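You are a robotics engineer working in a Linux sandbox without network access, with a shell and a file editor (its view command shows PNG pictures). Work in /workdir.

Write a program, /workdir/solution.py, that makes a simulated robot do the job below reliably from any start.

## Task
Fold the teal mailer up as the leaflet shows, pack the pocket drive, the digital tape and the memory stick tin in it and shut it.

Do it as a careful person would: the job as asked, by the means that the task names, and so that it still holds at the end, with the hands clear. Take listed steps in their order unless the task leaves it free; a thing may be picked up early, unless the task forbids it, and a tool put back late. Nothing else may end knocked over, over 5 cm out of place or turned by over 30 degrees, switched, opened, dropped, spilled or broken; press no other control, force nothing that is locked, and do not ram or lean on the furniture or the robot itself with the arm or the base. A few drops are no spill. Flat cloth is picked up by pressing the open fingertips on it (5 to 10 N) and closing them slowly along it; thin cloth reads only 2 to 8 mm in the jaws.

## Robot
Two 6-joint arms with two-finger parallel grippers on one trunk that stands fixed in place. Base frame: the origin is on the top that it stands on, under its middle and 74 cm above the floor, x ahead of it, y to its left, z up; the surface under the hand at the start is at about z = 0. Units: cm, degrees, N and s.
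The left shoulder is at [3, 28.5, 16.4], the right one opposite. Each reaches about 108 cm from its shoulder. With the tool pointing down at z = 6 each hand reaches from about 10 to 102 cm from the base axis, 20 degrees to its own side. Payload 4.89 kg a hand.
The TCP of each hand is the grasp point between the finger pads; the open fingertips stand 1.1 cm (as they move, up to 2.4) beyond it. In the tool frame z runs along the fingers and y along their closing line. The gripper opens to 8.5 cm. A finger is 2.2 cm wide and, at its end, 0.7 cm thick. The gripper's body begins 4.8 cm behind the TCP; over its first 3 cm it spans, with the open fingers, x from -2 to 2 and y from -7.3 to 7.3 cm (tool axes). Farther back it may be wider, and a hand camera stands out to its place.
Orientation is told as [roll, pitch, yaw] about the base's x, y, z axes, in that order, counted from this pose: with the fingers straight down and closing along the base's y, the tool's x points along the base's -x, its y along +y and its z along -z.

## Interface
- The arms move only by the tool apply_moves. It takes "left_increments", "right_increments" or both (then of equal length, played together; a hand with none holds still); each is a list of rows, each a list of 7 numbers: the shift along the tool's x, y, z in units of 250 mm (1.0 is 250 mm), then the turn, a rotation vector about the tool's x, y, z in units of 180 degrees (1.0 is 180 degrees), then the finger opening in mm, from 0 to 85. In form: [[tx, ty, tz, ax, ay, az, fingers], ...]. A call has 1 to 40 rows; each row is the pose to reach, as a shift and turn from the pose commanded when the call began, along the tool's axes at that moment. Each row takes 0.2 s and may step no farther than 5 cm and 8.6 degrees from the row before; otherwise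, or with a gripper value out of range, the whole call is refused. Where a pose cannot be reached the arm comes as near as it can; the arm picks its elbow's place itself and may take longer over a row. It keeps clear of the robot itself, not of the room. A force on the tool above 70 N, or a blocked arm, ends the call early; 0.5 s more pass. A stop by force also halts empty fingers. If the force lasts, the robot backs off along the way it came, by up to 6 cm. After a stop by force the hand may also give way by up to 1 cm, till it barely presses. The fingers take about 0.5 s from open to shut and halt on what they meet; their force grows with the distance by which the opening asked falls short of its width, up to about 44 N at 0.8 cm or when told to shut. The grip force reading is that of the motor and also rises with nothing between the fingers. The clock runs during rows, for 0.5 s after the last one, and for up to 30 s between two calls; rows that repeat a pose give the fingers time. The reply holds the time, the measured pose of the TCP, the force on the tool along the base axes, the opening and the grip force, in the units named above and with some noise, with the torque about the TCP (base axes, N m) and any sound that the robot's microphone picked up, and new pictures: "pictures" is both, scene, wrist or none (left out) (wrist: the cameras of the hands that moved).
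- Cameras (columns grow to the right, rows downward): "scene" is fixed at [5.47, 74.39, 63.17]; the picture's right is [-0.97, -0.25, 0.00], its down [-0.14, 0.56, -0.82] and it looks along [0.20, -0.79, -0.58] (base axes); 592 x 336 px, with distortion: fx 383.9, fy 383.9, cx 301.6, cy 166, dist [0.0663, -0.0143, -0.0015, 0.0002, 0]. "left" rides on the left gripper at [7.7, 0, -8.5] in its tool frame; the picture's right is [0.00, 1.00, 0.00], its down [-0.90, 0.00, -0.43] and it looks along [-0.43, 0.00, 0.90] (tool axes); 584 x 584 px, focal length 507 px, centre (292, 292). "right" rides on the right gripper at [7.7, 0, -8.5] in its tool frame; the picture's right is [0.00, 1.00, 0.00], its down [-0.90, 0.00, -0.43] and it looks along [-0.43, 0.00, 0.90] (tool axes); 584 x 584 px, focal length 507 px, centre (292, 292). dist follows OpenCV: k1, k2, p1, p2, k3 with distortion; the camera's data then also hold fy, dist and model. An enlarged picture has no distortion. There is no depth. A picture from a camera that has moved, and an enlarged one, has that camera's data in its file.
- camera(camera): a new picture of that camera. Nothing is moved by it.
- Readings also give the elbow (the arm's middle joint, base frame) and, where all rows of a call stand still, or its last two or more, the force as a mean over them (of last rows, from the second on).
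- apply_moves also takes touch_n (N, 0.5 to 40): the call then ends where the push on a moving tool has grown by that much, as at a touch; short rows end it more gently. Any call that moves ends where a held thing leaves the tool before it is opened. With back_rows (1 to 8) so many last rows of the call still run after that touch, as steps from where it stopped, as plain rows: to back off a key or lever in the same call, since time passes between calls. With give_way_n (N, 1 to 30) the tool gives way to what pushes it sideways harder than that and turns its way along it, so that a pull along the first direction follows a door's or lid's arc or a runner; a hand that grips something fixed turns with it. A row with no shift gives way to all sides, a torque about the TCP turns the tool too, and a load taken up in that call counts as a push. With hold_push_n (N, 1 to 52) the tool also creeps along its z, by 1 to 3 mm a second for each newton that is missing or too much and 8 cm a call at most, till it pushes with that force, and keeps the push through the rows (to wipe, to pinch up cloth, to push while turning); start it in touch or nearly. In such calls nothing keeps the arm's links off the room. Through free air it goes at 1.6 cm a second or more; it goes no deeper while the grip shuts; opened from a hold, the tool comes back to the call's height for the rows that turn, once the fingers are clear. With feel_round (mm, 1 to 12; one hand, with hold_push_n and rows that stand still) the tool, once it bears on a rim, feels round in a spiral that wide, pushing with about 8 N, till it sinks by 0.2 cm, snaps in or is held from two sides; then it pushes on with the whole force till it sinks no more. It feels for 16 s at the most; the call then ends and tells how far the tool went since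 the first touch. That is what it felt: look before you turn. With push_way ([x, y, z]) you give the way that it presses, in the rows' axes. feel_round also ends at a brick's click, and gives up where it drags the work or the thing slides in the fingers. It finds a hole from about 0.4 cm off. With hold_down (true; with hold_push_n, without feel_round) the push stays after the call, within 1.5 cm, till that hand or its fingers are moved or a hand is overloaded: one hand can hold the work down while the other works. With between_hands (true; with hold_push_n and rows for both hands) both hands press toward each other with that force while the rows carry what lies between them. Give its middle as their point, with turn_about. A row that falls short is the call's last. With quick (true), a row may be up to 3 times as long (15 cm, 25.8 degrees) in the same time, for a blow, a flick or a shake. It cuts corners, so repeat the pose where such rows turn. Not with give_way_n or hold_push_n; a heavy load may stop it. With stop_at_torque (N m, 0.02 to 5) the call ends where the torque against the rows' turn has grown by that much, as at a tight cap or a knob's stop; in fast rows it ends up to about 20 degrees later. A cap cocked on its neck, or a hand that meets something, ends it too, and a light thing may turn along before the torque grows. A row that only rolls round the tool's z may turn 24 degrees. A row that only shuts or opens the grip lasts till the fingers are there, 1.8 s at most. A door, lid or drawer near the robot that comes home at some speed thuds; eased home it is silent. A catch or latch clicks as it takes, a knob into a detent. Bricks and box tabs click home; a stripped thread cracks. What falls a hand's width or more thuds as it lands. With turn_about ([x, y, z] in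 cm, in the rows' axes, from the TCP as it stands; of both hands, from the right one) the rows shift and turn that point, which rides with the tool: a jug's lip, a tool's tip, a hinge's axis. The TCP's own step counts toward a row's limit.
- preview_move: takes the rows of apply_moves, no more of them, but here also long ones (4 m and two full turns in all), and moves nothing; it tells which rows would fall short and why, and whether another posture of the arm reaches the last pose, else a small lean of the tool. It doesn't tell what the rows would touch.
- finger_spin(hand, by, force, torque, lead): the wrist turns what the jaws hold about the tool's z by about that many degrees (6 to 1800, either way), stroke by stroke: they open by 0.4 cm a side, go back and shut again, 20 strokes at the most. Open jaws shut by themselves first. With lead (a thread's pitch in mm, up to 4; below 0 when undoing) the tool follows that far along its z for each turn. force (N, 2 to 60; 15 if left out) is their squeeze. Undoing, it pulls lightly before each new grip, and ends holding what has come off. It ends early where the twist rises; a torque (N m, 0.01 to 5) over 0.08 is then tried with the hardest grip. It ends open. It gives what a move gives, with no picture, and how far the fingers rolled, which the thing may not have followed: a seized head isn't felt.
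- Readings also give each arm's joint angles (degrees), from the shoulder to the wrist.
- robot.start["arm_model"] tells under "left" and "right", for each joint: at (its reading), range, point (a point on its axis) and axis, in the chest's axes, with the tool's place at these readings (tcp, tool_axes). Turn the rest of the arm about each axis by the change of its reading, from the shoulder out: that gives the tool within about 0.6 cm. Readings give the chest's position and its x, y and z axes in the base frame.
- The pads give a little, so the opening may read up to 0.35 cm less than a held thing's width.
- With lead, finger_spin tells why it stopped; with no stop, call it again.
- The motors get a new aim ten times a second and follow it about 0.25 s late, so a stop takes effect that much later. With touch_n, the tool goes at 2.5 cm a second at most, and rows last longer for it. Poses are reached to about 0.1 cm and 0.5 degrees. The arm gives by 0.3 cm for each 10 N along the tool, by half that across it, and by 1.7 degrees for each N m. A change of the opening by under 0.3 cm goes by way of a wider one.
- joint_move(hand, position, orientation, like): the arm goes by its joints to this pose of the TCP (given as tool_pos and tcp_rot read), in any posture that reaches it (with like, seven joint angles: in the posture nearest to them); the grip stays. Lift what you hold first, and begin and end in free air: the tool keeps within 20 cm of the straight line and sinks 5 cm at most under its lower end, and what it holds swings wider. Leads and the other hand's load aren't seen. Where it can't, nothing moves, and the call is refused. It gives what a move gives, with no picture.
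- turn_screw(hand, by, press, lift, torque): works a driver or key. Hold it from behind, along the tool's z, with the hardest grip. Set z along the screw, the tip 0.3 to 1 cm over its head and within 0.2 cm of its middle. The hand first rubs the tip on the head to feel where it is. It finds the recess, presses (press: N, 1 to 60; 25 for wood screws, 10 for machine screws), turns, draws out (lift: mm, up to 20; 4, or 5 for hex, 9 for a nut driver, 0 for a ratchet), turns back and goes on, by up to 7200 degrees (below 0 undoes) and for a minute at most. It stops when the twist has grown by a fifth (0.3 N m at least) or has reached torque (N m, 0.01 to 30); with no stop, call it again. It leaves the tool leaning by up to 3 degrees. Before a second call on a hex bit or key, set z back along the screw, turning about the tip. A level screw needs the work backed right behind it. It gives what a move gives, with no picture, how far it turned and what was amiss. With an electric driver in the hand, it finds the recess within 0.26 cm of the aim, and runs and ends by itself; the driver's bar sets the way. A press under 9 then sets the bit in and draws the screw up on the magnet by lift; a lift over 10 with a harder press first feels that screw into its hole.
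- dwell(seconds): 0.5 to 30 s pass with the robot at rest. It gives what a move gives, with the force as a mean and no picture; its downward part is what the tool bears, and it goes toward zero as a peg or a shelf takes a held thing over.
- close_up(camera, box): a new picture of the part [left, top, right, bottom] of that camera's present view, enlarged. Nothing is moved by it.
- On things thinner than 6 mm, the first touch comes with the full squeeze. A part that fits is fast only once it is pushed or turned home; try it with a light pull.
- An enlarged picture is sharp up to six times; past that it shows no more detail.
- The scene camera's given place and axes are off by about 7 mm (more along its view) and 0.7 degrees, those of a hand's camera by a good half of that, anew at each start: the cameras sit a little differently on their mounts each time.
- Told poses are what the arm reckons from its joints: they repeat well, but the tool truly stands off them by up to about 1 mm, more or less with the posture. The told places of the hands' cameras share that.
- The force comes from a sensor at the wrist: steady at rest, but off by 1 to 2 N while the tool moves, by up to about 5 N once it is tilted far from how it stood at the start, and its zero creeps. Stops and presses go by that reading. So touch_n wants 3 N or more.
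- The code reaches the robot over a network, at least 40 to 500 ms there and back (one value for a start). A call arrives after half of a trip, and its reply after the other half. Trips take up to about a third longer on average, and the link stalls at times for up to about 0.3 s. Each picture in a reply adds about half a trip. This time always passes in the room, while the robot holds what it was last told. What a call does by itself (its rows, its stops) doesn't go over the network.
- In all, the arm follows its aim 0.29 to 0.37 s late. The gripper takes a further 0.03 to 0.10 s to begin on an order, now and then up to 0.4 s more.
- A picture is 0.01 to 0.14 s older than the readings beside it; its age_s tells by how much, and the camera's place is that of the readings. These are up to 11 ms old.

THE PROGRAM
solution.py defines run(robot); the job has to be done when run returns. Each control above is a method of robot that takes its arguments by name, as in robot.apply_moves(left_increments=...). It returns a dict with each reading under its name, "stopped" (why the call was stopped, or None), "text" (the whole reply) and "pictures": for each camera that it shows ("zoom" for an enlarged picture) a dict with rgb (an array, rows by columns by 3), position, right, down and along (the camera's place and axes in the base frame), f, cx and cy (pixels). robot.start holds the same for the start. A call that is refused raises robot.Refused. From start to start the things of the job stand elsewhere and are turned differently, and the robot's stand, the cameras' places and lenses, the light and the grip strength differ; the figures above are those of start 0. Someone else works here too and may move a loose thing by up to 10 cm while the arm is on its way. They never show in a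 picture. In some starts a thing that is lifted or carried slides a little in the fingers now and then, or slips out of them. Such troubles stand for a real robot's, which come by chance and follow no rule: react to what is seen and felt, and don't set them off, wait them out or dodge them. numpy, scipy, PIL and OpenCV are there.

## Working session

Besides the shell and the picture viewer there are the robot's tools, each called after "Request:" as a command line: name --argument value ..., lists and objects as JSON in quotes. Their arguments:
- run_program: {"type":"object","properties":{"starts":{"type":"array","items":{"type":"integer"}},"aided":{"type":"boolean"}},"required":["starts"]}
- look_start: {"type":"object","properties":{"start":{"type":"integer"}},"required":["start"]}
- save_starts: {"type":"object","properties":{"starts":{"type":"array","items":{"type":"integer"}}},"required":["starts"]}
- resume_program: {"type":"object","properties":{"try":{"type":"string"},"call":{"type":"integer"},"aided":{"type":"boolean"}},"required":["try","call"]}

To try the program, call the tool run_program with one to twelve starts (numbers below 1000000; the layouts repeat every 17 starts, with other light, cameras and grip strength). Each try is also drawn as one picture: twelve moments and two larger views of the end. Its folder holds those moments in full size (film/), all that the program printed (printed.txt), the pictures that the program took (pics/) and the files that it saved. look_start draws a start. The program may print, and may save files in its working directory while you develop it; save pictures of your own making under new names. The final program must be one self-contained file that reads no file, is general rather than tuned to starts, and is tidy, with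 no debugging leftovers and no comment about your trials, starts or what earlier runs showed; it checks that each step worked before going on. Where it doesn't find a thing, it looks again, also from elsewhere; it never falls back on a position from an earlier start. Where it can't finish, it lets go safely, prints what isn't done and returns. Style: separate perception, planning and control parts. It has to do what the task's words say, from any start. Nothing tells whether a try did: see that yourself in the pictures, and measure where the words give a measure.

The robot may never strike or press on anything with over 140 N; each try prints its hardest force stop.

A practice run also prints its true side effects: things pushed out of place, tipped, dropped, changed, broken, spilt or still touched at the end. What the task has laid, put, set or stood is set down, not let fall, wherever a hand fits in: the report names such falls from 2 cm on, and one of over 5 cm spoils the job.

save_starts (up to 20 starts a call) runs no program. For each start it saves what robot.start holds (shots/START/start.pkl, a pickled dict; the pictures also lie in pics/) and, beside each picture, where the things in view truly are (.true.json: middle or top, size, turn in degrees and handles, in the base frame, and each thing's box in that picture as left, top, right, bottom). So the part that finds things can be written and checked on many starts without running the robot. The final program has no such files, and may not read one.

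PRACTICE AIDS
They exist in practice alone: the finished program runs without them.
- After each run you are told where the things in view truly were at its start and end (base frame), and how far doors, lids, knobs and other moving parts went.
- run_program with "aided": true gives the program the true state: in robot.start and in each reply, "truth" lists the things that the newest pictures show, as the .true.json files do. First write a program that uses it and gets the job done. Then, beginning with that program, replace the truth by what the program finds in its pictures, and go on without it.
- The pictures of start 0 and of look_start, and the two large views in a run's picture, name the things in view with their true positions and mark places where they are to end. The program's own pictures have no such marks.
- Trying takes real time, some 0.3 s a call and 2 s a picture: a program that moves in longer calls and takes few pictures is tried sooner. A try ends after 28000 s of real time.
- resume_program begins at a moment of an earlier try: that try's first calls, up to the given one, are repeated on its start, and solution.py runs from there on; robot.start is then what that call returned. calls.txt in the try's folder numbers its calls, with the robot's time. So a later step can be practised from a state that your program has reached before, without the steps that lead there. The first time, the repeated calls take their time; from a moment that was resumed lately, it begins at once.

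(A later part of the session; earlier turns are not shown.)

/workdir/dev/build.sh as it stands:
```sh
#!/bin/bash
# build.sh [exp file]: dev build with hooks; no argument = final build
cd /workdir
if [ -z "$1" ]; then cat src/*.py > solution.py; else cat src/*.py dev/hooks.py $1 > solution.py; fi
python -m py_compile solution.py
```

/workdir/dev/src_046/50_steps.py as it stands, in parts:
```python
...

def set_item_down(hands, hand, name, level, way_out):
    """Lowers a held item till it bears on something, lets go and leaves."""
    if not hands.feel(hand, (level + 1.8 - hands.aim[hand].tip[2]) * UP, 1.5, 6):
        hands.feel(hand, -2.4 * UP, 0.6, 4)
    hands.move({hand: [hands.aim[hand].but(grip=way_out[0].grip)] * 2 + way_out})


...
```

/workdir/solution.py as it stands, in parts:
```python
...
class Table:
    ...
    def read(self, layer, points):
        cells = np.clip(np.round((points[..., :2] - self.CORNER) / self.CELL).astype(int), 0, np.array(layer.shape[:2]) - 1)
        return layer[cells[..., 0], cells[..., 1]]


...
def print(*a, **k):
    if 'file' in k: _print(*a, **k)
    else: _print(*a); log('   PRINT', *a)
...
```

```bash
cd /workdir && cat src/60_job.py; sed -n 85,120p src/20_perception.py; cat dev/exp_job.py dev/hooks.py
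```

```text
# ======================================================================================
# The job
# ======================================================================================

Stage = collections.namedtuple('Stage', 'name step variants folds on_the_way', defaults=[()])
EITHER_HAND = [('left',), ('right',)]
ATTEMPTS, TASK_ATTEMPTS = 4, 7
GOOD_FIT = 0.58

TRAY_STAGES = [
    Stage('front wall', raise_front_wall, list(itertools.product(HANDS, (-6, -3, 3, 6), (-1, 1))),
          {'front': 87, 'left front ear': -25, 'right front ear': -25}),
    Stage('lid up', lift_lid, EITHER_HAND, {'back': 50, 'lid': 0, 'tuck': 31}, [{'back': 113, 'lid': 12}]),
    Stage('back wall', raise_back_wall, EITHER_HAND, {'back': 86, 'left back ear': -17, 'right back ear': -17},
          [{'back': 132}, {'back': 150}]),
    *[Stage(hand + ' ears', fold_ears, [(hand, hand == HANDS[-1])], {hand + ' front ear': 82, hand + ' back ear': 82})
      for hand in HANDS],
    *[Stage(hand + ' side wall', roll_side, [(hand, hold)], {hand + ' outer': 90, hand + ' top': 90, hand + ' inner': 90})
      for hand, hold in (('right', press_on_floor), ('left', hold_side))],
]
LID_STAGES = [
    *[Stage(hand + ' wing', fold_wing, [(hand,)], {hand + ' wing': 94}) for hand in HANDS],
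    Stage('tuck flap', crease_tuck, EITHER_HAND, {'tuck': 54}),
    Stage('lid', shut_lid, EITHER_HAND, {'lid': 98, 'tuck': 86}),
]


def packing(name, item):
    """The stage in which either hand fetches an item, either way round; without one it is in the box already."""
    ways_round = [item, item.shifted(turned=180)] if item else [None]
    return Stage(name, stack_item, list(itertools.product(HANDS, [name], ways_round)), {})


class Scout:
    """Takes the hands' cameras to where they see, and keeps what is known of the scene."""

    def __init__(self, hands):
        self.hands = hands
        self.mounts = {hand: np.zeros(6) for hand in HANDS}
        self.mailer = None           # with the folds of the stages that are done
        self.expected = {}           # the folds of the stage under way
        self.seen = None             # the mailer as the latest views show it
        self.table = None
        self.items, self.views = {}, []

    def view(self, hand):
        poses = {each: self.hands.at(each) for each in HANDS}
        arms = [arm_balls(each, pose.tip[None], pose.rot[None], [min(85, 10 * self.hands.width(each))])[0][0]
                for each, pose in poses.items()]
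        return View(self.hands.picture(hand), hand, self.mounts[hand], np.vstack([TRUNK, *arms]))

    def views_from(self, poses):
        self.hands.travel({hand: [pose] * 2 for hand, pose in poses.items()})
        self.hands.aim_where_they_are()
        return [self.view(hand) for hand in poses]

    def sweep(self):
        """Views of the whole table, with the hands mirrored."""
        return [view for x, y, z, yaw, lean in ((28, 17, 48, 0, 15), (24, 15, 40, 90, 0), (34, 13, 30, 155, 0))
                for view in self.views_from({hand: Pose((x, -s * y, z), s * yaw, (lean, 0), 85) for hand, s in SIGN.items()})]

    def survey(self):
        for _ in range(ATTEMPTS):
            views = self.sweep()
            mailer = search_mailer(views[:4], {})
            mailer = mailer and refine(mailer, views, calibrate=True)
            if mailer and agreement(mailer, views) > 0.8:
                break
        else:
            raise Failure('the flat mailer was not found')
        self.mailer = mailer
        self.items = {name: find_item(views[:2], name, TRAY_FLOOR, (35, 0), 42) for name in ITEMS}
        self.table = Table(views, mailer, [item for item in self.items.values() if item])

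    def look(self):
        """Finds the mailer anew, wherever it has got to, and however far the expected folds have come."""
        for _ in range(ATTEMPTS):
            before = self.mailer.frame
            self.views = self.views_from({hand: watching(hand, before.xy) for hand in HANDS})
            self.seen = track_mailer(self.views, self.mailer, self.expected)
            found = agreement(self.seen, self.views) > GOOD_FIT
            now = self.seen if found else track_mailer(self.sweep()[:4], self.mailer, self.expected)
            self.mailer = self.mailer.moved(now.frame)
            if found and np.linalg.norm(now.frame.xy - before.xy) < 8:
                return
        raise Failure('the mailer was lost from sight')

    def check_folds(self):
        """Makes sure that the expected folds have been made, and from then on counts them as done."""
        self.look()
        for name, fold in self.expected.items():
            if fold > 45:
                now = measure_fold(self.seen, self.views, name)
                self.hands.expect(-12 < now - fold < 25, f'the crease "{name}" stands at {now:.0f} degrees')
        self.mailer, self.expected = Mailer(self.mailer.frame, {**self.mailer.folds, **self.expected}), {}

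    def locate(self, name):
        """Looks for an item in the box, and then all over the table."""
        item = find_item(self.views, name, stack_level(name), self.mailer.frame.xy, 7)
        self.items[name] = item or find_item(self.sweep()[:4], name, TRAY_FLOOR, (35, 0), 42)
        self.hands.expect(self.items[name], 'it is nowhere to be seen')
        if not item:
            self.look()
        return self.items[name]

    def confirm(self, hand):
        """Makes sure, with the other hand's camera, that the mailer is still where `hand` is making for."""
        if self.hands.aim[OTHER[hand]].tip[2] < 25:
            return
        view = self.view(OTHER[hand])
        now = refine(self.seen, [view])
        near = np.linalg.norm(now.frame.xy - self.seen.frame.xy) < 0.7 and abs(now.frame.yaw - self.seen.frame.yaw) < 2.5
        self.hands.expect(near and agreement(now, [view]) > GOOD_FIT, 'the mailer has moved')


class Job:
    """Takes the stages in order, and checks each one before going on."""

    def __init__(self, robot):
        self.hands = Hands(robot)
        self.scout = Scout(self.hands)
        self.hands.confirm = self.scout.confirm
        self.bad_places = []         # where the mailer lay when an arm fell short in the task under way

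    def make_room(self, stage, later=()):
        """Brings the mailer to where the stage can be done, and returns how it is to be done there."""
        scout = self.scout
        for needed in (np.inf if self.bad_places else ENOUGH_ROOM, *[LEAST_ROOM] * ATTEMPTS):
            rooms = room_in_place(scout.table, scout.mailer, stage)
            if rooms.max() > needed:
                return stage.variants[rooms.argmax()]
            has_wall = 'front' in scout.mailer.folds
            plan = Relocation(scout.table, scout.mailer, stage, later if has_wall else ())
            plan.shun(self.bad_places)
            if has_wall:
                self.slide(plan.slides())
            else:
                self.drag(plan.cheapest()[1], stage)
        raise Failure('the mailer could not be brought to a free spot')

    def slide(self, options):
        """Takes the best of these ways to slide the mailer, or the next one each time that an arm has fallen short."""
        hand, spot, route = options[len(self.bad_places) % len(options)]
        slide_by_handle(self.hands, self.scout.mailer, hand, spot, route)
        self.scout.mailer = self.scout.mailer.moved(route[-1])
        self.scout.look()

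    def drag(self, route, stage):
        scout = self.scout
        for _ in range(7):
            drag_blank(self.hands, scout.mailer.frame, next_stop(scout.mailer.frame, route))
            scout.look()
            if room_in_place(scout.table, scout.mailer, stage).max() > ENOUGH_ROOM:
                return

    def fold(self, stage, later):
        variant = self.make_room(stage, later)
        self.scout.expected = stage.folds
        stage.step(self.hands, self.scout.seen, *variant)
        self.scout.check_folds()
        self.hands.clicks = 0

    def hover_over(self, hand, name, item):
        """Brings a hand close over an item, and returns the item's frame as it is seen from there."""
        self.hands.travel({hand: [item_hold(hand, item.shifted(v=-LIFT_SLANT), name, 13)]})
        for _ in range(ATTEMPTS):
            self.hands.move({hand: [item_hold(hand, item, name, 6.5)] * 2})
            before, item = item, measure_item(self.scout.view(hand), name, item)
            self.hands.expect(item, 'it is not where it was seen')
            if np.linalg.norm(item.origin - before.origin) < 1.2:
                return item
        raise Failure('it does not stay in one place')

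    def reach_for(self, name, item):
        """Takes a hand to an item. Returns that hand and the item's frame."""
        scout = self.scout
        if lies_in_box(scout.mailer.frame, item):
            stage, frame = packing(name, None), scout.mailer.frame
            hand, item = HANDS[room_in_place(scout.table, scout.mailer, stage).argmax()], item.same_way_round(frame)
            self.hands.travel({hand: way_out_of_box(hand, frame, name)[::-1]})
            return hand, item
        later = [packing(each, scout.items[each]) for each in list(ITEMS)[list(ITEMS).index(name) + 1:] if scout.items[each]]
        hand, _, item = self.make_room(packing(name, item), later + LID_STAGES)
        return hand, self.hover_over(hand, name, item)

    def fetch(self, name, item):
        hands = self.hands
        hand, item = self.reach_for(name, item)
        route = carry_route(self.scout.mailer.frame, item, hand)
        try:
            grip_item(hands, hand, item, name)
            carry(hands, hand, name, route[:2], 8)
            hands.confirm(hand)
            carry(hands, hand, name, route[2:], 18)
            hands.confirm(hand)
            stack_item(hands, self.scout.mailer, hand, name, item)
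        finally:
            if holds_item(hands, hand, name):
                put_back(hands, hand, name, route, item.z)

    def pack(self, name):
        scout = self.scout
        for _ in range(ATTEMPTS):
            item = scout.items[name] or scout.locate(name)
            if lies_in_box(scout.mailer.frame, item) and not needs_reseating(scout.mailer.frame, item, name):
                return
            scout.items[name] = None
            self.fetch(name, item)
            scout.look()
        raise Failure('it does not stay in the box')

    def begin(self):
        self.scout.survey()
        self.scout.look()

    def tasks(self):
        stages = TRAY_STAGES + LID_STAGES
        folding = [('fold the ' + stage.name, self.fold, stage, stages[number + 1:]) for number, stage in enumerate(stages)]
        packing = [('pack the ' + name, self.pack, name) for name in ITEMS]
        return [('find the mailer', self.begin)] + folding[:len(TRAY_STAGES)] + packing + folding[len(TRAY_STAGES):]

    def succeeds(self, words, action, *arguments):
        """Tries a task a few times. After a mishap the hands let go, and the next try begins with a new look."""
        self.bad_places = []
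        for attempt in range(TASK_ATTEMPTS):
            try:
                if attempt and self.scout.table:
                    self.scout.look()
                action(*arguments)
                return True
            except Failure as trouble:
                print(f'Trying to {words}: {trouble}.')
                frame = self.scout.mailer.frame if self.scout.mailer else BASE
                if isinstance(trouble, OutOfReach):
                    self.bad_places.append(frame)
                with contextlib.suppress(Failure):
                    withdraw(self.hands, frame)
        return False

    def run(self):
        tasks = self.tasks()
        while tasks and self.succeeds(*tasks[0]):
            tasks.pop(0)
        print('Not done: ' + ', '.join(task[0] for task in tasks) + '.' if tasks else 'The mailer is packed and shut.')


def run(robot):
    Job(robot).run()
    def moved(self, frame):
        return Mailer(frame, self.folds, self.placed)

    def place(self, panels, points):
        return np.einsum('nij,nj->ni', self.rots[panels], points) + self.shifts[panels]

    def facing(self, view):
        """For each panel, the step from its middle layer to the face that the view sees."""
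        return np.sign(np.sum((view.place - self.shifts) * self.rots[:, :, 2], 1))[:, None] * UP * CARD / 2

    def silhouette(self, view, step=1):
        mask = np.zeros(view.teal[::step, ::step].shape, np.uint8)
        corners = [(outline + face) @ rot.T + shift
                   for (*_, outline), face, rot, shift in zip(PANELS.values(), self.facing(view), self.rots, self.shifts)]
        pixels = view.project(np.vstack(corners)) / step
        for polygon in np.split(pixels, np.cumsum([len(c) for c in corners])[:-1]):
            fill(mask, polygon)
        return mask > 0


def overlap(mailer, views, step=4):
    """How well the model's silhouettes match the teal patches that they touch, from 0 to 1."""
    both = either = 0
    for view in views:
        model, patches = mailer.silhouette(view, step) & view.seen[::step, ::step], view.patches[::step, ::step]
        sizes = np.bincount(patches.ravel())
        covered = np.bincount(patches[model], minlength=len(sizes))
        both, either = both + covered[1:].sum(), either + covered[0] + sizes[1:][covered[1:] > 0].sum()
    return both / max(either, 1)


def match_edges(mailer, view, reach):
    """Pairs points of the model's silhouette with the nearest teal edge within `reach` cm.
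    Also tells which of the silhouette's points have one."""
    points = RIM_POINT + mailer.facing(view)[RIM_PANEL]
    world = mailer.place(RIM_PANEL, points)
PEEK = 'scene'
STATE = None      # path of a state file to resume from
STOP = 99
EXPECT = False
ATTEMPTS = 3; TASK_ATTEMPTS = 4
import traceback as _tb, time as _time
def _short(k): return {'front':'F','back':'B','lid':'L','tuck':'T'}.get(k) or ''.join(w[0] for w in k.split())
def _wrap(cls, name, after):
    f = getattr(cls, name) if not isinstance(cls, dict) else cls[name]
    def call(*a, **k):
        t = _time.process_time(); r = f(*a, **k); after(r, _time.process_time() - t, *a); return r
    if isinstance(cls, dict): cls[name] = call
    else: setattr(cls, name, call)
def _looked(r, t, s, *a):
    m = s.seen; txt = ''
    if 'teal mailer' in TRUTH:
        F = true_frame(); txt = 'err (%.2f %.2f) %.1f' % (*F.from_base((*m.frame.xy, 0))[:2], wrap(m.frame.yaw - F.yaw))
    log('   LOOK (%.1f %.1f %.0f)' % (*m.frame.xy, wrap(m.frame.yaw)), txt, 'ag %.2f' % agreement(m, s.views), ' '.join('%s=%.0f' % (_short(k), v) for k, v in m.folds.items()), '%.1fs' % t)
def _planned(r, t, plan, *a):
    hand, spot, route = r[0]
    log('   PLAN', hand, spot[0], '(%.1f %.1f %.0f)' % (*route[-1].xy, wrap(route[-1].yaw)), 'hand %.1f' % hand_room(plan.table, as_places(route), hand, handle(hand, NOMINAL.shifted(*spot))).min(), '%.1fs' % t)
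def _found(r, t, views, name, *a):
    txt = r and '(%.1f %.1f %.1f) %.0f t%.0f' % (*r.origin, r.yaw, np.linalg.norm(r.lean))
    if r and name in TRUTH: txt += ' err (%.2f %.2f)' % tuple(-r.from_base(TRUTH[name]['centre'])[:2])
    log('   ITEM', name, txt, '%.1fs' % t)
_wrap(Job, 'make_room', lambda r, t, j, st, *a: log('   ROOM', [v for v in r if isinstance(v,(str,int))], '%.1f' % room_in_place(j.scout.table, j.scout.mailer, st).max())); _wrap(Scout, 'look', _looked); _wrap(Relocation, 'slides', _planned); _wrap(globals(), 'find_item', _found); _wrap(globals(), 'measure_item', _found)
_print = print
def print(*a, **k):
    if 'file' in k: _print(*a, **k)
    else: _print(*a); log('   PRINT', *a)
def run(robot):
    robot = Spy(robot, PEEK if robot.start.get('truth') else None); LAST[0] = robot.start
    job = Job(robot); S = job.scout; first = 0
    if STATE:
        d = _pickle.load(open(STATE, 'rb')); first = d['k']; S.mounts = d['mounts']; S.mailer = Mailer(Frame(*d['frame']), d['folds'])
        S.items = {n: f and Frame(*f) for n, f in d['items'].items()}; S.table = Table.__new__(Table); S.table.__dict__.update(d['table'])
        MOUNTS[0] = S.mounts; S.mailer = S.mailer.moved(true_frame()) if 'teal mailer' in TRUTH else S.mailer; S.expected = EXPECT and (TRAY_STAGES + [None] * 3 + LID_STAGES)[first - 1].folds or {}; S.look()
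    MOUNTS[0] = S.mounts
    tasks = job.tasks()
    def staged(k, words, action):
        def call(*a):
            TAG[0] = words; log('==', k, words, 'call', robot.n, 't', job.hands.reply['t'])
            if S.table and k not in done:
                done.add(k); FRAME[0] = S.mailer.frame
                _pickle.dump({'k': k, 'mounts': S.mounts, 'frame': (*S.mailer.frame.xy, S.mailer.frame.yaw), 'folds': S.mailer.folds,
                              'items': {n: f and (*f.xy, f.yaw) for n, f in S.items.items()}, 'table': {a: b.astype('f4') for a, b in S.table.__dict__.items()}}, open(f'state{k:02d}.pkl', 'wb'))
            return action(*a)
        return call
    done = set()
    job.tasks = lambda: [(w, staged(k, w, f), *a) for k, (w, f, *a) in enumerate(tasks)][first:STOP]
    try: job.run()
    except Exception: log(_tb.format_exc()); _print('EXCEPTION', _tb.format_exc().splitlines()[-1])
# ---------------- dev hooks ----------------
import json as _json, sys as _sys, pickle as _pickle
np.set_printoptions(suppress=True, linewidth=200)
LOG = open('log.txt', 'w')
def log(*a):
    print(*a, file=LOG); LOG.flush()
SH = {'front wall':'F','back wall':'B','lid':'L','tuck flap':'T','left front ear':'lfe','right front ear':'rfe','left back ear':'lbe','right back ear':'rbe','left outer wall':'lo','left wall top':'lt','left inner wall':'li','right outer wall':'ro','right wall top':'rt','right inner wall':'ri','left lid wing':'lw','right lid wing':'rw'}
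TRUTH = {}
SHOWN = {}
def note_truth(r):
    for t in r.get('truth') or []: TRUTH[t['name']] = t
    s = []
    names = [t['name'] for t in r.get('truth') or []]
    if 'teal mailer' in names:
        m = TRUTH['teal mailer']; v = (tuple(m['centre']), m['yaw'], m['tilt'])
        if SHOWN.get('M') != v: s.append(f"M{m['centre']} y{m['yaw']:.0f} t{m['tilt']}"); SHOWN['M'] = v
    for k, v in SH.items():
        if 'teal mailer ' + k in names:
            a = TRUTH['teal mailer ' + k]['now']
            if abs(a - SHOWN.get(v, 0)) >= 1.5: s.append(f"{v}={a:.0f}"); SHOWN[v] = a
    for k in ('pocket drive', 'digital tape', 'memory stick tin'):
        if k in names:
            m = TRUTH[k]; v = (tuple(m['centre']), m['yaw'], m['tilt'])
            if SHOWN.get(k) != v: s.append(f"{k.split()[-1]}{m['centre']} y{m['yaw']:.0f} t{m['tilt']}"); SHOWN[k] = v
    return ' '.join(s)
def true_frame():
    m = TRUTH['teal mailer']
    return Frame(m['centre'][0], m['centre'][1], m['yaw'])
class Spy:
    """Wraps the robot: logs each call; with PEEK adds a scene picture (for the truth)."""
    def __init__(s, robot, peek):
        s._r = robot; s.start = robot.start; s.Refused = robot.Refused; s.peek = peek; s.n = 0
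        log('start', note_truth(robot.start))
    def __getattr__(s, name):
        f = getattr(s._r, name)
        def call(**kw):
            if name == 'apply_moves' and s.peek and 'pictures' not in kw: kw['pictures'] = s.peek
            r = f(**kw); s.n += 1
            fr = _sys._getframe(1); where = []
            while fr and len(where) < 2:
                if fr.f_code.co_name not in ('move', '_play', 'call', '<dictcomp>', '<listcomp>', 'go'): where.append(fr.f_code.co_name)
                fr = fr.f_back
            tru = note_truth(r)
            txt = f"{s.n} {'<'.join(where)} {r.get('t')}"
            if name in ('apply_moves', 'dwell'):
                F = true_frame() if 'teal mailer' in TRUTH else FRAME[0]
                for h in HANDS:
                    if h + '_increments' in kw or np.linalg.norm(r[h + '_contact_force']) > 2:
                        p = Pose.from_reading(r[h + '_tool_pos'], r[h + '_tcp_rot'], 0)
                        txt += f" {h[0].upper() if h + '_increments' in kw else h[0]}"
                        if h + '_increments' in kw: txt += "(%.1f %.1f %.2f) g%.2f " % (*F.from_base(p.tip), r[h + '_grip_width'])
                        txt += "f(%.0f %.0f %.0f)" % tuple(np.array(r[h + '_contact_force']) @ F.rot + 0.0)
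                extra = [l for l in r['text'].split('\n') if not l.startswith(('t:', 'left_', 'right_', 'chest', 'left joints', 'right joints', 'pictures', 'truth')) and 'mean' not in l]
                txt += ' ' + ' '.join(e[:110] for e in extra)
            log(txt.replace('-0 ', '0 ').replace('-0)', '0)'), '|', tru)
            if name == 'camera' and kw['camera'] != 'scene':
                _pickle.dump({'pic': r['pictures'][kw['camera']], 'hand': kw['camera'], 'truth': dict(TRUTH), 'tag': TAG[0], 'mount': MOUNTS[0][kw['camera']].copy(), 'reply': {k: v for k, v in LAST[0].items() if k not in ('pictures', 'truth')}}, open(f'view{s.n:03d}.pkl', 'wb'))
            if name in ('apply_moves', 'dwell'): LAST[0] = r
            return r
        return call
TAG = ['']; MOUNTS = [{h: np.zeros(6) for h in HANDS}]; FRAME = [BASE]; LAST = [{}]
def zoom(robot, P, half=50):
    pic = SCENE[0] = SCENE[0] or robot.camera(camera='scene')['pictures']['scene']
    d = np.array(P) - np.array(pic['position']); z = d @ np.array(pic['along'])
    x = pic['cx'] + pic['f'] * (d @ np.array(pic['right'])) / z; y = pic['cy'] + pic['f'] * (d @ np.array(pic['down'])) / z
    return robot.close_up(camera='scene', box=[max(0, int(x - half * 1.4)), max(0, int(y - half)), min(592, int(x + half * 1.4)), min(336, int(y + half))])
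SCENE = [None]

def begin(robot, peek='scene'):
    robot = Spy(robot, peek); H = Hands(robot); LAST[0] = robot.start
    SCENE[0] = robot.camera(camera='scene')['pictures']['scene']
    for h in HANDS:
        if robot.start[h + '_grip_force'] > 10 or H.width(h) < 0.15: H.aim[h].grip = 0
        if np.linalg.norm(H.force(h)) > 2.5: H.reply = dict(H.reply, stopped=None); H._note_aim(h, H.aim[h], True)
    return robot, H, true_frame()
```

```bash
cd /workdir && dev/build.sh && python - <<'E'
import ast,re,collections
src=open('solution.py').read()
t=ast.parse(src)
names=collections.Counter(re.findall(r'[A-Za-z_][A-Za-z_0-9]*',src))
for n in ast.walk(t):
    if isinstance(n,(ast.FunctionDef,ast.ClassDef)) and names[n.name]<2: print('unused def',n.name)
    if isinstance(n,ast.Name) and isinstance(n.ctx,ast.Store) and names[n.id]<2: print('unused var',n.id,n.lineno)
    if isinstance(n,ast.Attribute) and isinstance(n.ctx,ast.Store) and names[n.attr]<2: print('unused attr',n.attr,n.lineno)
    if isinstance(n,ast.FunctionDef):
        used={m.id for m in ast.walk(n) if isinstance(m,ast.Name) and isinstance(m.ctx,ast.Load)}
        for a in n.args.args:
            if a.arg not in used and a.arg not in('self','cls','_'): print('unused arg',n.name,a.arg)
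        for m in ast.walk(n):
            if isinstance(m,ast.Name) and isinstance(m.ctx,ast.Store) and m.id not in used and m.id!='_': print('unused local',n.name,m.id)
print(max(map(len,src.splitlines())), len(src.splitlines()))
print([l for l in src.splitlines() if re.search(r'truth|debug|trial|pickle|open\(|run0|TODO',l)])
E
python -m pyflakes solution.py 2>&1 | head; ls runs 2>/dev/null | tail -3; ls
```

```text
unused arg set_item_down name
135 1785
[]
python3.13: No module named pyflakes
046_start96
046_start97
046_start99
__pycache__
dev
pics
runs
shots
solution.py
src
start0
tmp
```

```bash
cd /workdir && sed -i 's/def set_item_down(hands, hand, name, level, way_out)/def set_item_down(hands, hand, level, way_out)/; s/set_item_down(hands, hand, name, level/set_item_down(hands, hand, level/' src/50_steps.py && grep -n set_item_down src/*.py && dev/build.sh && cp -r src dev/src_047; tail -5 solution.py
```

```text
src/50_steps.py:360:def set_item_down(hands, hand, level, way_out):
src/50_steps.py:370:    set_item_down(hands, hand, level, [item_hold(hand, place, name, z, speed=10) for place, z in route[:2]])
src/50_steps.py:380:    set_item_down(hands, hand, level,
        print('Not done: ' + ', '.join(task[0] for task in tasks) + '.' if tasks else 'The mailer is packed and shut.')


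def run(robot):
    Job(robot).run()
```

Request:
run_program --starts '[102,104,108,200,103,105,106,109,110,111,113,118]'

```text
start 102: the program ran to its end; ended at 801 s after 311 calls; force stops 0; side effects: none; picture: runs/047_start102/film.png
truly, at the start (base frame, cm): teal mailer middle [21.9, 10.4, 0.2], turned 161.0 degrees; pocket drive middle [56.3, -11.6, 1.3], turned 145.0 degrees; teal mailer inside top [21.8, 10.0, 0.3], turned 161.0 degrees; digital tape middle [51.3, -18.6, 1.3], turned 145.0 degrees; memory stick tin middle [46.5, -25.5, 1.4], turned 145.0 degrees; outgoing tray middle [51.3, -18.6, 0.5], turned 145.0 degrees; orange t-shirt middle [36.0, -47.3, 4.0], its own corners (two of the hem, then the upper outer ends) [[30.6, -41.3, 0.7], [37.2, -45.4, 0.6], [30.2, -55.4, 0.6], [36.9, -37.8, 0.8]], the middle of its top edge [38.7, -57.5, 0.7], 17% lying open; shirt basket middle [34.6, -47.4, 3.0], turned 135.0 degrees; teal mailer left front ear middle [36.7, 15.4, 0.2], turned to -0.0 degrees (shut 90.0, open 0.0); teal mailer left inner wall middle [41.9, 3.5, 0.2], turned to 0.0 degrees (shut 90.0, open 0.0); teal mailer left wall top middle [38.3, 4.7, 0.2], turned to 0.0 degrees (shut 90.0, open 0.0)
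truly, at the end (base frame, cm): teal mailer left wall top middle [32.9, 18.7, 7.3], turned to 89.0 degrees (shut 90.0, open 0.0); teal mailer right wall top middle [34.8, -0.2, 7.3], turned to 86.1 degrees (shut 90.0, open 0.0); teal mailer left lid wing middle [33.1, 17.8, 4.4], turned to 92.0 degrees (shut 90.0, open 0.0); teal mailer left outer wall middle [32.9, 19.0, 3.7], turned to 89.6 degrees (shut 90.0, open 0.0); teal mailer lid middle [33.9, 9.2, 7.1], turned to 90.4 degrees (shut 90.0, open 0.0); teal mailer left inner wall middle [32.9, 18.3, 3.8], turned to 90.4 degrees (shut 90.0, open 0.0); teal mailer right lid wing middle [34.8, 0.7, 4.4], turned to 93.5 degrees (shut 90.0, open 0.0); teal mailer right outer wall middle [34.9, -0.6, 3.7], turned to 89.6 degrees (shut 90.0, open 0.0); teal mailer right inner wall middle [34.8, 0.1, 3.8], turned to 93.3 degrees (shut 90.0, open 0.0); teal mailer back wall middle [39.9, 9.8, 3.7], turned to 91.1 degrees (shut 90.0, open 0.0)
truly, parts that move: teal mailer left front ear turns from 90 (shut) to 0 (open) degrees: -0 at the start, -50.8 to 145.9 on the way, 89.5 at the end; teal mailer left inner wall turns from 90 (shut) to 0 (open) degrees: 0 at the start, -0.2 to 135.6 on the way, 90.4 at the end; teal mailer left wall top turns from 90 (shut) to 0 (open) degrees: 0 at the start, -0.8 to 92.4 on the way, 89 at the end; teal mailer left lid wing turns from 90 (shut) to 0 (open) degrees: 0 at the start, 0 to 159.6 on the way, 92 at the end; teal mailer front wall turns from 90 (shut) to 0 (open) degrees: 0 at the start, 0 to 154.6 on the way, 89.2 at the end; teal mailer lid turns from 90 (shut) to 0 (open) degrees: -0 at the start, -3.3 to 90.4 on the way, 90.4 at the end; teal mailer tuck flap turns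 from 90 (shut) to 0 (open) degrees: -0 at the start, -0 to 115.1 on the way, 89.3 at the end; teal mailer right front ear turns from 90 (shut) to 0 (open) degrees: -0 at the start, -50.8 to 156.1 on the way, 89.5 at the end
The mailer is packed and shut.

start 104: the program ran to its end; ended at 830 s after 300 calls; force stops 0; side effects: none; picture: runs/047_start104/film.png
truly, at the start (base frame, cm): teal mailer middle [28.4, 5.2, 0.2], turned 122.0 degrees; pocket drive middle [58.5, -13.4, 1.3], turned 133.0 degrees; teal mailer inside top [28.1, 5.0, 0.3], turned 122.0 degrees; digital tape middle [52.3, -19.3, 1.3], turned 133.0 degrees; memory stick tin middle [46.2, -25.1, 1.4], turned 133.0 degrees; outgoing tray middle [52.3, -19.3, 0.5], turned 133.0 degrees; orange t-shirt middle [36.0, -47.3, 4.0], its own corners (two of the hem, then the upper outer ends) [[30.6, -41.3, 0.7], [37.2, -45.4, 0.6], [30.2, -55.4, 0.6], [36.9, -37.8, 0.8]], the middle of its top edge [38.7, -57.5, 0.7], 17% lying open; teal mailer left inner wall middle [39.7, -12.6, 0.2], turned to 0.0 degrees (shut 90.0, open 0.0); shirt basket middle [34.6, -47.4, 3.0], turned 135.0 degrees; teal mailer left wall top middle [37.6, -9.4, 0.2], turned to 0.0 degrees (shut 90.0, open 0.0); teal mailer left front ear middle [43.0, 0.0, 0.2], turned to -0.0 degrees (shut 90.0, open 0.0); teal mailer front wall middle [36.6, 10.4, 0.2], turned to 0.0 degrees (shut 90.0, open 0.0); teal mailer left outer wall middle [35.5, -6.1, 0.2], turned to 0.0 degrees (shut 90.0, open 0.0); teal mailer left back ear middle [26.8, -10.2, 0.2], turned to 0.0 degrees (shut 90.0, open 0.0); teal mailer right front ear middle [30.0, 20.7, 0.2], turned to -0.0 degrees (shut 90.0, open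 0.0); teal mailer left lid wing middle [18.1, -14.6, 0.2], turned to 0.0 degrees (shut 90.0, open 0.0)
truly, at the end (base frame, cm): teal mailer left wall top middle [33.4, 15.7, 7.3], turned to 89.5 degrees (shut 90.0, open 0.0); teal mailer right wall top middle [34.8, -3.3, 7.3], turned to 86.5 degrees (shut 90.0, open 0.0); teal mailer left lid wing middle [33.6, 14.9, 4.4], turned to 89.7 degrees (shut 90.0, open 0.0); teal mailer right lid wing middle [34.8, -2.3, 4.4], turned to 94.0 degrees (shut 90.0, open 0.0); teal mailer left outer wall middle [33.4, 16.0, 3.7], turned to 89.6 degrees (shut 90.0, open 0.0); teal mailer right outer wall middle [34.8, -3.7, 3.7], turned to 89.6 degrees (shut 90.0, open 0.0); teal mailer left inner wall middle [33.5, 15.3, 3.8], turned to 89.9 degrees (shut 90.0, open 0.0); teal mailer right inner wall middle [34.7, -3.0, 3.8], turned to 92.9 degrees (shut 90.0, open 0.0); teal mailer lid middle [34.1, 6.2, 7.1], turned to 90.7 degrees (shut 90.0, open 0.0)
truly, parts that move: teal mailer left inner wall turns from 90 (shut) to 0 (open) degrees: 0 at the start, -0.2 to 135.6 on the way, 89.9 at the end; teal mailer left wall top turns from 90 (shut) to 0 (open) degrees: 0 at the start, -0.8 to 92.7 on the way, 89.5 at the end; teal mailer left front ear turns from 90 (shut) to 0 (open) degrees: -0 at the start, -51.4 to 149.5 on the way, 89.5 at the end; teal mailer front wall turns from 90 (shut) to 0 (open) degrees: 0 at the start, 0 to 154.8 on the way, 89.2 at the end; teal mailer left outer wall turns from 90 (shut) to 0 (open) degrees: 0 at the start, -0.1 to 90.4 on the way, 89.6 at the end; teal mailer left back ear turns from 90 (shut) to 0 (open) degrees: 0 at the start, -45 to 145.6 on the way, 89.6 at the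 end; teal mailer right front ear turns from 90 (shut) to 0 (open) degrees: -0 at the start, -51.4 to 150.9 on the way, 89.5 at the end; teal mailer left lid wing turns from 90 (shut) to 0 (open) degrees: 0 at the start, 0 to 155.2 on the way, 89.7 at the end
The mailer is packed and shut.

start 108: the program ran to its end; ended at 784 s after 312 calls; force stops 0; side effects: none; picture: runs/047_start108/film.png
truly, at the start (base frame, cm): teal mailer middle [23.3, 9.5, 0.2], turned 139.0 degrees; pocket drive middle [57.3, -11.9, 1.3], turned 128.0 degrees; teal mailer inside top [23.1, 9.2, 0.3], turned 139.0 degrees; digital tape middle [50.5, -17.2, 1.3], turned 128.0 degrees; memory stick tin middle [44.0, -22.5, 1.4], turned 128.0 degrees; teal mailer left front ear middle [38.9, 8.8, 0.2], turned to -0.0 degrees (shut 90.0, open 0.0); teal mailer left inner wall middle [39.4, -4.2, 0.2], turned to 0.0 degrees (shut 90.0, open 0.0); teal mailer left wall top middle [36.5, -1.7, 0.2], turned to 0.0 degrees (shut 90.0, open 0.0); teal mailer left outer wall middle [33.5, 0.8, 0.2], turned to 0.0 degrees (shut 90.0, open 0.0); teal mailer front wall middle [29.6, 16.8, 0.2], turned to 0.0 degrees (shut 90.0, open 0.0); outgoing tray middle [50.5, -17.2, 0.5], turned 128.0 degrees; orange t-shirt middle [36.0, -47.3, 4.0], its own corners (two of the hem, then the upper outer ends) [[30.6, -41.3, 0.7], [37.3, -45.4, 0.6], [30.2, -55.4, 0.6], [36.9, -37.8, 0.8]], the middle of its top edge [38.7, -57.5, 0.7], 17% lying open; shirt basket middle [34.6, -47.4, 3.0], turned 135.0 degrees; teal mailer left back ear middle [26.4, -5.8, 0.2], turned to 0.0 degrees (shut 90.0, open 0.0); teal mailer right front ear middle [20.2, 24.7, 0.2], turned to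 -0.0 degrees (shut 90.0, open 0.0)
truly, at the end (base frame, cm): teal mailer left wall top middle [33.9, 20.1, 7.3], turned to 88.2 degrees (shut 90.0, open 0.0); teal mailer right wall top middle [34.0, 1.0, 7.3], turned to 86.5 degrees (shut 90.0, open 0.0); teal mailer left lid wing middle [33.9, 19.3, 4.5], turned to 90.0 degrees (shut 90.0, open 0.0); teal mailer lid middle [33.9, 10.6, 7.2], turned to 89.8 degrees (shut 90.0, open 0.0); teal mailer left outer wall middle [33.9, 20.4, 3.7], turned to 89.6 degrees (shut 90.0, open 0.0); teal mailer left inner wall middle [33.9, 19.7, 3.8], turned to 91.2 degrees (shut 90.0, open 0.0); teal mailer right lid wing middle [34.0, 2.0, 4.5], turned to 93.0 degrees (shut 90.0, open 0.0); teal mailer right outer wall middle [34.0, 0.7, 3.7], turned to 89.6 degrees (shut 90.0, open 0.0); teal mailer right inner wall middle [34.0, 1.4, 3.8], turned to 92.9 degrees (shut 90.0, open 0.0); teal mailer tuck flap middle [28.0, 10.5, 3.9], turned to 89.9 degrees (shut 90.0, open 0.0); teal mailer back wall middle [40.0, 10.6, 3.7], turned to 91.1 degrees (shut 90.0, open 0.0); teal mailer front wall middle [27.7, 10.5, 3.7], turned to 89.2 degrees (shut 90.0, open 0.0)
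truly, parts that move: teal mailer left front ear turns from 90 (shut) to 0 (open) degrees: -0 at the start, -49.5 to 155.7 on the way, 89.5 at the end; teal mailer left inner wall turns from 90 (shut) to 0 (open) degrees: 0 at the start, -0.1 to 135.7 on the way, 91.2 at the end; teal mailer left wall top turns from 90 (shut) to 0 (open) degrees: 0 at the start, -0.8 to 92.3 on the way, 88.2 at the end; teal mailer left outer wall turns from 90 (shut) to 0 (open) degrees: 0 at the start, -0.1 to 90.4 on the way, 89.6 at the end; teal mailer front wall turns from 90 (shut) to 0 (open) degrees: 0 at the start, -0.1 to 154.3 on the way, 89.2 at the end; teal mailer left back ear turns from 90 (shut) to 0 (open) degrees: 0 at the start, -43.1 to 143.1 on the way, 89.6 at the end; teal mailer right front ear turns from 90 (shut) to 0 (open) degrees: -0 at the start, -49.5 to 151.4 on the way, 89.5 at the end; teal mailer left lid wing turns from 90 (shut) to 0 (open) degrees: 0 at the start, 0 to 156.2 on the way, 90 at the end
The mailer is packed and shut.

start 200: the program ran to its end; ended at 905 s after 360 calls; force stops 0; side effects: none; picture: runs/047_start200/film.png
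truly, at the start (base frame, cm): teal mailer middle [17.7, 6.3, 0.2], turned 133.0 degrees; pocket drive middle [53.4, -15.2, 1.3], turned 125.0 degrees; teal mailer inside top [17.4, 6.0, 0.3], turned 133.0 degrees; digital tape middle [46.3, -20.1, 1.3], turned 125.0 degrees; memory stick tin middle [39.5, -25.0, 1.4], turned 125.0 degrees; orange t-shirt middle [30.7, -48.3, 3.9], its own corners (two of the hem, then the upper outer ends) [[24.8, -42.5, 0.7], [31.8, -46.2, 0.6], [25.5, -56.7, 0.6], [30.8, -38.7, 0.8]], the middle of its top edge [34.4, -58.2, 0.7], 17% lying open; teal mailer left front ear middle [33.0, 3.8, 0.2], turned to -0.0 degrees (shut 90.0, open 0.0); shirt basket middle [29.4, -48.4, 3.0], turned 140.0 degrees; outgoing tray middle [46.3, -20.1, 0.5], turned 125.0 degrees; teal mailer front wall middle [24.8, 12.9, 0.2], turned to 0.0 degrees (shut 90.0, open 0.0); teal mailer left inner wall middle [32.0, -9.2, 0.2], turned to 0.0 degrees (shut 90.0, open 0.0); teal mailer left wall top middle [29.4, -6.4, 0.2], turned to 0.0 degrees (shut 90.0, open 0.0); teal mailer left outer wall middle [26.8, -3.5, 0.2], turned to 0.0 degrees (shut 90.0, open 0.0)
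truly, at the end (base frame, cm): teal mailer right wall top middle [30.9, -2.0, 7.3], turned to 86.3 degrees (shut 90.0, open 0.0); teal mailer left wall top middle [31.0, 17.0, 7.3], turned to 87.4 degrees (shut 90.0, open 0.0); teal mailer right lid wing middle [31.0, -1.1, 4.4], turned to 92.9 degrees (shut 90.0, open 0.0); teal mailer left lid wing middle [31.1, 16.1, 4.4], turned to 91.8 degrees (shut 90.0, open 0.0); teal mailer right outer wall middle [30.9, -2.3, 3.7], turned to 89.6 degrees (shut 90.0, open 0.0); teal mailer left outer wall middle [31.0, 17.4, 3.7], turned to 89.6 degrees (shut 90.0, open 0.0); teal mailer right inner wall middle [30.9, -1.6, 3.8], turned to 93.1 degrees (shut 90.0, open 0.0); teal mailer left inner wall middle [31.0, 16.6, 3.8], turned to 92.0 degrees (shut 90.0, open 0.0); teal mailer lid middle [31.0, 7.5, 7.1], turned to 90.6 degrees (shut 90.0, open 0.0)
truly, parts that move: teal mailer left front ear turns from 90 (shut) to 0 (open) degrees: -0 at the start, -54.5 to 150 on the way, 89.5 at the end; teal mailer front wall turns from 90 (shut) to 0 (open) degrees: 0 at the start, 0 to 155.6 on the way, 89.2 at the end; teal mailer left inner wall turns from 90 (shut) to 0 (open) degrees: 0 at the start, -0.1 to 134 on the way, 92 at the end; teal mailer left wall top turns from 90 (shut) to 0 (open) degrees: 0 at the start, -0.6 to 91.6 on the way, 87.4 at the end; teal mailer left outer wall turns from 90 (shut) to 0 (open) degrees: 0 at the start, -0.1 to 90.4 on the way, 89.6 at the end; teal mailer left back ear turns from 90 (shut) to 0 (open) degrees: 0 at the start, -42.4 to 143.7 on the way, 89.6 at the end; teal mailer right front ear turns from 90 (shut) to 0 (open) degrees: -0 at the start, -54.5 to 151.6 on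 the way, 89.5 at the end; teal mailer left lid wing turns from 90 (shut) to 0 (open) degrees: 0 at the start, 0 to 159.2 on the way, 91.8 at the end
Trying to pack the memory stick tin: it is not where it was seen.
Trying to pack the memory stick tin: it slipped out of the fingers.
The mailer is packed and shut.

start 103: the program ran to its end; ended at 858 s after 350 calls; force stops 0; side effects: none; picture: runs/047_start103/film.png
truly, at the start (base frame, cm): teal mailer middle [16.7, -6.2, 0.2], turned -73.0 degrees; pocket drive middle [8.7, 28.1, 1.3], turned -89.0 degrees; teal mailer inside top [17.1, -6.1, 0.3], turned -73.0 degrees; digital tape middle [17.3, 28.2, 1.3], turned -89.0 degrees; teal mailer tuck flap middle [44.0, 2.0, 0.2], turned to -0.0 degrees (shut 90.0, open 0.0); leaflet middle [62.0, -9.8, 13.3], turned -92.0 degrees; teal mailer lid middle [35.2, -0.7, 0.2], turned to -0.0 degrees (shut 90.0, open 0.0); teal mailer left lid wing middle [32.0, 10.2, 0.2], turned to 0.0 degrees (shut 90.0, open 0.0); teal mailer right lid wing middle [38.5, -11.5, 0.2], turned to 0.0 degrees (shut 90.0, open 0.0); teal mailer back wall middle [26.1, -3.4, 0.2], turned to -0.0 degrees (shut 90.0, open 0.0); teal mailer left back ear middle [22.4, 8.3, 0.2], turned to 0.0 degrees (shut 90.0, open 0.0); teal mailer right back ear middle [29.4, -15.2, 0.2], turned to 0.0 degrees (shut 90.0, open 0.0); orange t-shirt middle [48.0, 38.9, 4.0], its own corners (two of the hem, then the upper outer ends) [[47.6, 30.8, 0.7], [45.7, 38.4, 0.6], [57.8, 40.5, 0.6], [40.7, 32.8, 0.8]], the middle of its top edge [53.3, 48.1, 0.7], 17% lying open; shirt basket middle [49.0, 38.0, 3.0], turned -90.0 degrees; teal mailer right outer wall middle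 [20.6, -19.0, 0.2], turned to 0.0 degrees (shut 90.0, open 0.0); outgoing tray middle [17.3, 28.2, 0.5], turned -89.0 degrees
truly, at the end (base frame, cm): teal mailer right wall top middle [26.5, -21.5, 7.3], turned to 87.7 degrees (shut 90.0, open 0.0); teal mailer left wall top middle [26.4, -2.4, 7.3], turned to 87.1 degrees (shut 90.0, open 0.0); teal mailer lid middle [26.5, -12.0, 7.1], turned to 90.3 degrees (shut 90.0, open 0.0); teal mailer right lid wing middle [26.5, -20.5, 4.5], turned to 93.5 degrees (shut 90.0, open 0.0); teal mailer right outer wall middle [26.5, -21.8, 3.7], turned to 89.6 degrees (shut 90.0, open 0.0); teal mailer right inner wall middle [26.5, -21.1, 3.8], turned to 91.8 degrees (shut 90.0, open 0.0); teal mailer left lid wing middle [26.5, -3.4, 4.5], turned to 94.1 degrees (shut 90.0, open 0.0); teal mailer left outer wall middle [26.4, -2.1, 3.7], turned to 89.6 degrees (shut 90.0, open 0.0); teal mailer left inner wall middle [26.4, -2.8, 3.8], turned to 92.3 degrees (shut 90.0, open 0.0); teal mailer tuck flap middle [20.6, -12.0, 3.8], turned to 89.4 degrees (shut 90.0, open 0.0); teal mailer back wall middle [32.5, -11.9, 3.7], turned to 91.1 degrees (shut 90.0, open 0.0); teal mailer front wall middle [20.3, -12.0, 3.7], turned to 89.2 degrees (shut 90.0, open 0.0)
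truly, parts that move: teal mailer tuck flap turns from 90 (shut) to 0 (open) degrees: -0 at the start, -0 to 114.6 on the way, 89.4 at the end; teal mailer lid turns from 90 (shut) to 0 (open) degrees: -0 at the start, -3.5 to 90.3 on the way, 90.3 at the end; teal mailer left lid wing turns from 90 (shut) to 0 (open) degrees: 0 at the start, 0 to 163.4 on the way, 94.1 at the end; teal mailer right lid wing turns from 90 (shut) to 0 (open) degrees: 0 at the start, 0 to 162.4 on the way, 93.5 at the end; teal mailer back wall turns from 90 (shut) to 0 (open) degrees: -0 at the start, -0.2 to 151.9 on the way, 91.1 at the end; teal mailer left back ear turns from 90 (shut) to 0 (open) degrees: 0 at the start, -42 to 142.9 on the way, 89.6 at the end; teal mailer right back ear turns from 90 (shut) to 0 (open) degrees: 0 at the start, -42 to 143.9 on the way, 89.6 at the end; teal mailer right outer wall turns from 90 (shut) to 0 (open) degrees: 0 at the start, -0.1 to 90.4 on the way, 89.6 at the end
The mailer is packed and shut.

start 105: the program ran to its end; ended at 823 s after 329 calls; force stops 0; side effects: none; picture: runs/047_start105/film.png
truly, at the start (base frame, cm): teal mailer middle [15.0, -7.1, 0.2], turned -110.0 degrees; pocket drive middle [8.1, 26.2, 1.3], turned -89.0 degrees; teal mailer inside top [15.4, -7.2, 0.3], turned -110.0 degrees; digital tape middle [16.7, 26.3, 1.3], turned -89.0 degrees; memory stick tin middle [25.1, 26.4, 1.4], turned -89.0 degrees; leaflet middle [62.2, -11.3, 13.3], turned -89.0 degrees; teal mailer left lid wing middle [37.0, -3.1, 0.2], turned to 0.0 degrees (shut 90.0, open 0.0); orange t-shirt middle [48.0, 38.9, 4.0], its own corners (two of the hem, then the upper outer ends) [[47.6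, 30.8, 0.7], [45.7, 38.4, 0.6], [57.8, 40.5, 0.6], [40.7, 32.8, 0.8]], the middle of its top edge [53.3, 48.1, 0.7], 17% lying open; teal mailer left back ear middle [28.2, 1.1, 0.2], turned to 0.0 degrees (shut 90.0, open 0.0); shirt basket middle [49.0, 38.0, 3.0], turned -90.0 degrees; teal mailer tuck flap middle [41.7, -16.9, 0.2], turned to -0.0 degrees (shut 90.0, open 0.0); teal mailer lid middle [33.1, -13.7, 0.2], turned to -0.0 degrees (shut 90.0, open 0.0); teal mailer back wall middle [24.2, -10.4, 0.2], turned to -0.0 degrees (shut 90.0, open 0.0); teal mailer left inner wall middle [22.3, 12.7, 0.2], turned to 0.0 degrees (shut 90.0, open 0.0); teal mailer left wall top middle [21.0, 9.1, 0.2], turned to 0.0 degrees (shut 90.0, open 0.0); teal mailer left outer wall middle [19.7, 5.5, 0.2], turned to 0.0 degrees (shut 90.0, open 0.0)
truly, at the end (base frame, cm): teal mailer middle [26.3, -12.0, 0.2], turned -90.0 degrees; teal mailer right wall top middle [26.3, -21.5, 7.3], turned to 86.3 degrees (shut 90.0, open 0.0); teal mailer left wall top middle [26.3, -2.4, 7.3], turned to 88.4 degrees (shut 90.0, open 0.0); teal mailer lid middle [26.3, -12.0, 7.1], turned to 90.3 degrees (shut 90.0, open 0.0); teal mailer right lid wing middle [26.4, -20.5, 4.5], turned to 93.9 degrees (shut 90.0, open 0.0); teal mailer right outer wall middle [26.3, -21.8, 3.7], turned to 89.6 degrees (shut 90.0, open 0.0); teal mailer right inner wall middle [26.3, -21.1, 3.8], turned to 93.1 degrees (shut 90.0, open 0.0); teal mailer left lid wing middle [26.4, -3.4, 4.5], turned to 92.9 degrees (shut 90.0, open 0.0); teal mailer left outer wall middle [26.3, -2.1, 3.7], turned to 89.6 degrees (shut 90.0, open 0.0); teal mailer left inner wall middle [26.3, -2.8, 3.8],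 turned to 91.0 degrees (shut 90.0, open 0.0); teal mailer tuck flap middle [20.4, -12.0, 3.8], turned to 89.4 degrees (shut 90.0, open 0.0); teal mailer back wall middle [32.4, -12.0, 3.7], turned to 91.1 degrees (shut 90.0, open 0.0); teal mailer front wall middle [20.1, -12.0, 3.7], turned to 89.2 degrees (shut 90.0, open 0.0)
truly, parts that move: teal mailer left lid wing turns from 90 (shut) to 0 (open) degrees: 0 at the start, 0 to 161.3 on the way, 92.9 at the end; teal mailer left back ear turns from 90 (shut) to 0 (open) degrees: 0 at the start, -43.4 to 143.7 on the way, 89.6 at the end; teal mailer tuck flap turns from 90 (shut) to 0 (open) degrees: -0 at the start, -0 to 116.2 on the way, 89.4 at the end; teal mailer lid turns from 90 (shut) to 0 (open) degrees: -0 at the start, -4 to 90.3 on the way, 90.3 at the end; teal mailer back wall turns from 90 (shut) to 0 (open) degrees: -0 at the start, -0 to 152.3 on the way, 91.1 at the end; teal mailer left inner wall turns from 90 (shut) to 0 (open) degrees: 0 at the start, -0.3 to 136.5 on the way, 91 at the end; teal mailer left wall top turns from 90 (shut) to 0 (open) degrees: 0 at the start, -0.7 to 92.1 on the way, 88.4 at the end; teal mailer left outer wall turns from 90 (shut) to 0 (open) degrees: 0 at the start, 0 to 90.4 on the way, 89.6 at the end
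The mailer is packed and shut.

start 106: the program ran to its end; ended at 759 s after 311 calls; force stops 0; side effects: none; picture: runs/047_start106/film.png
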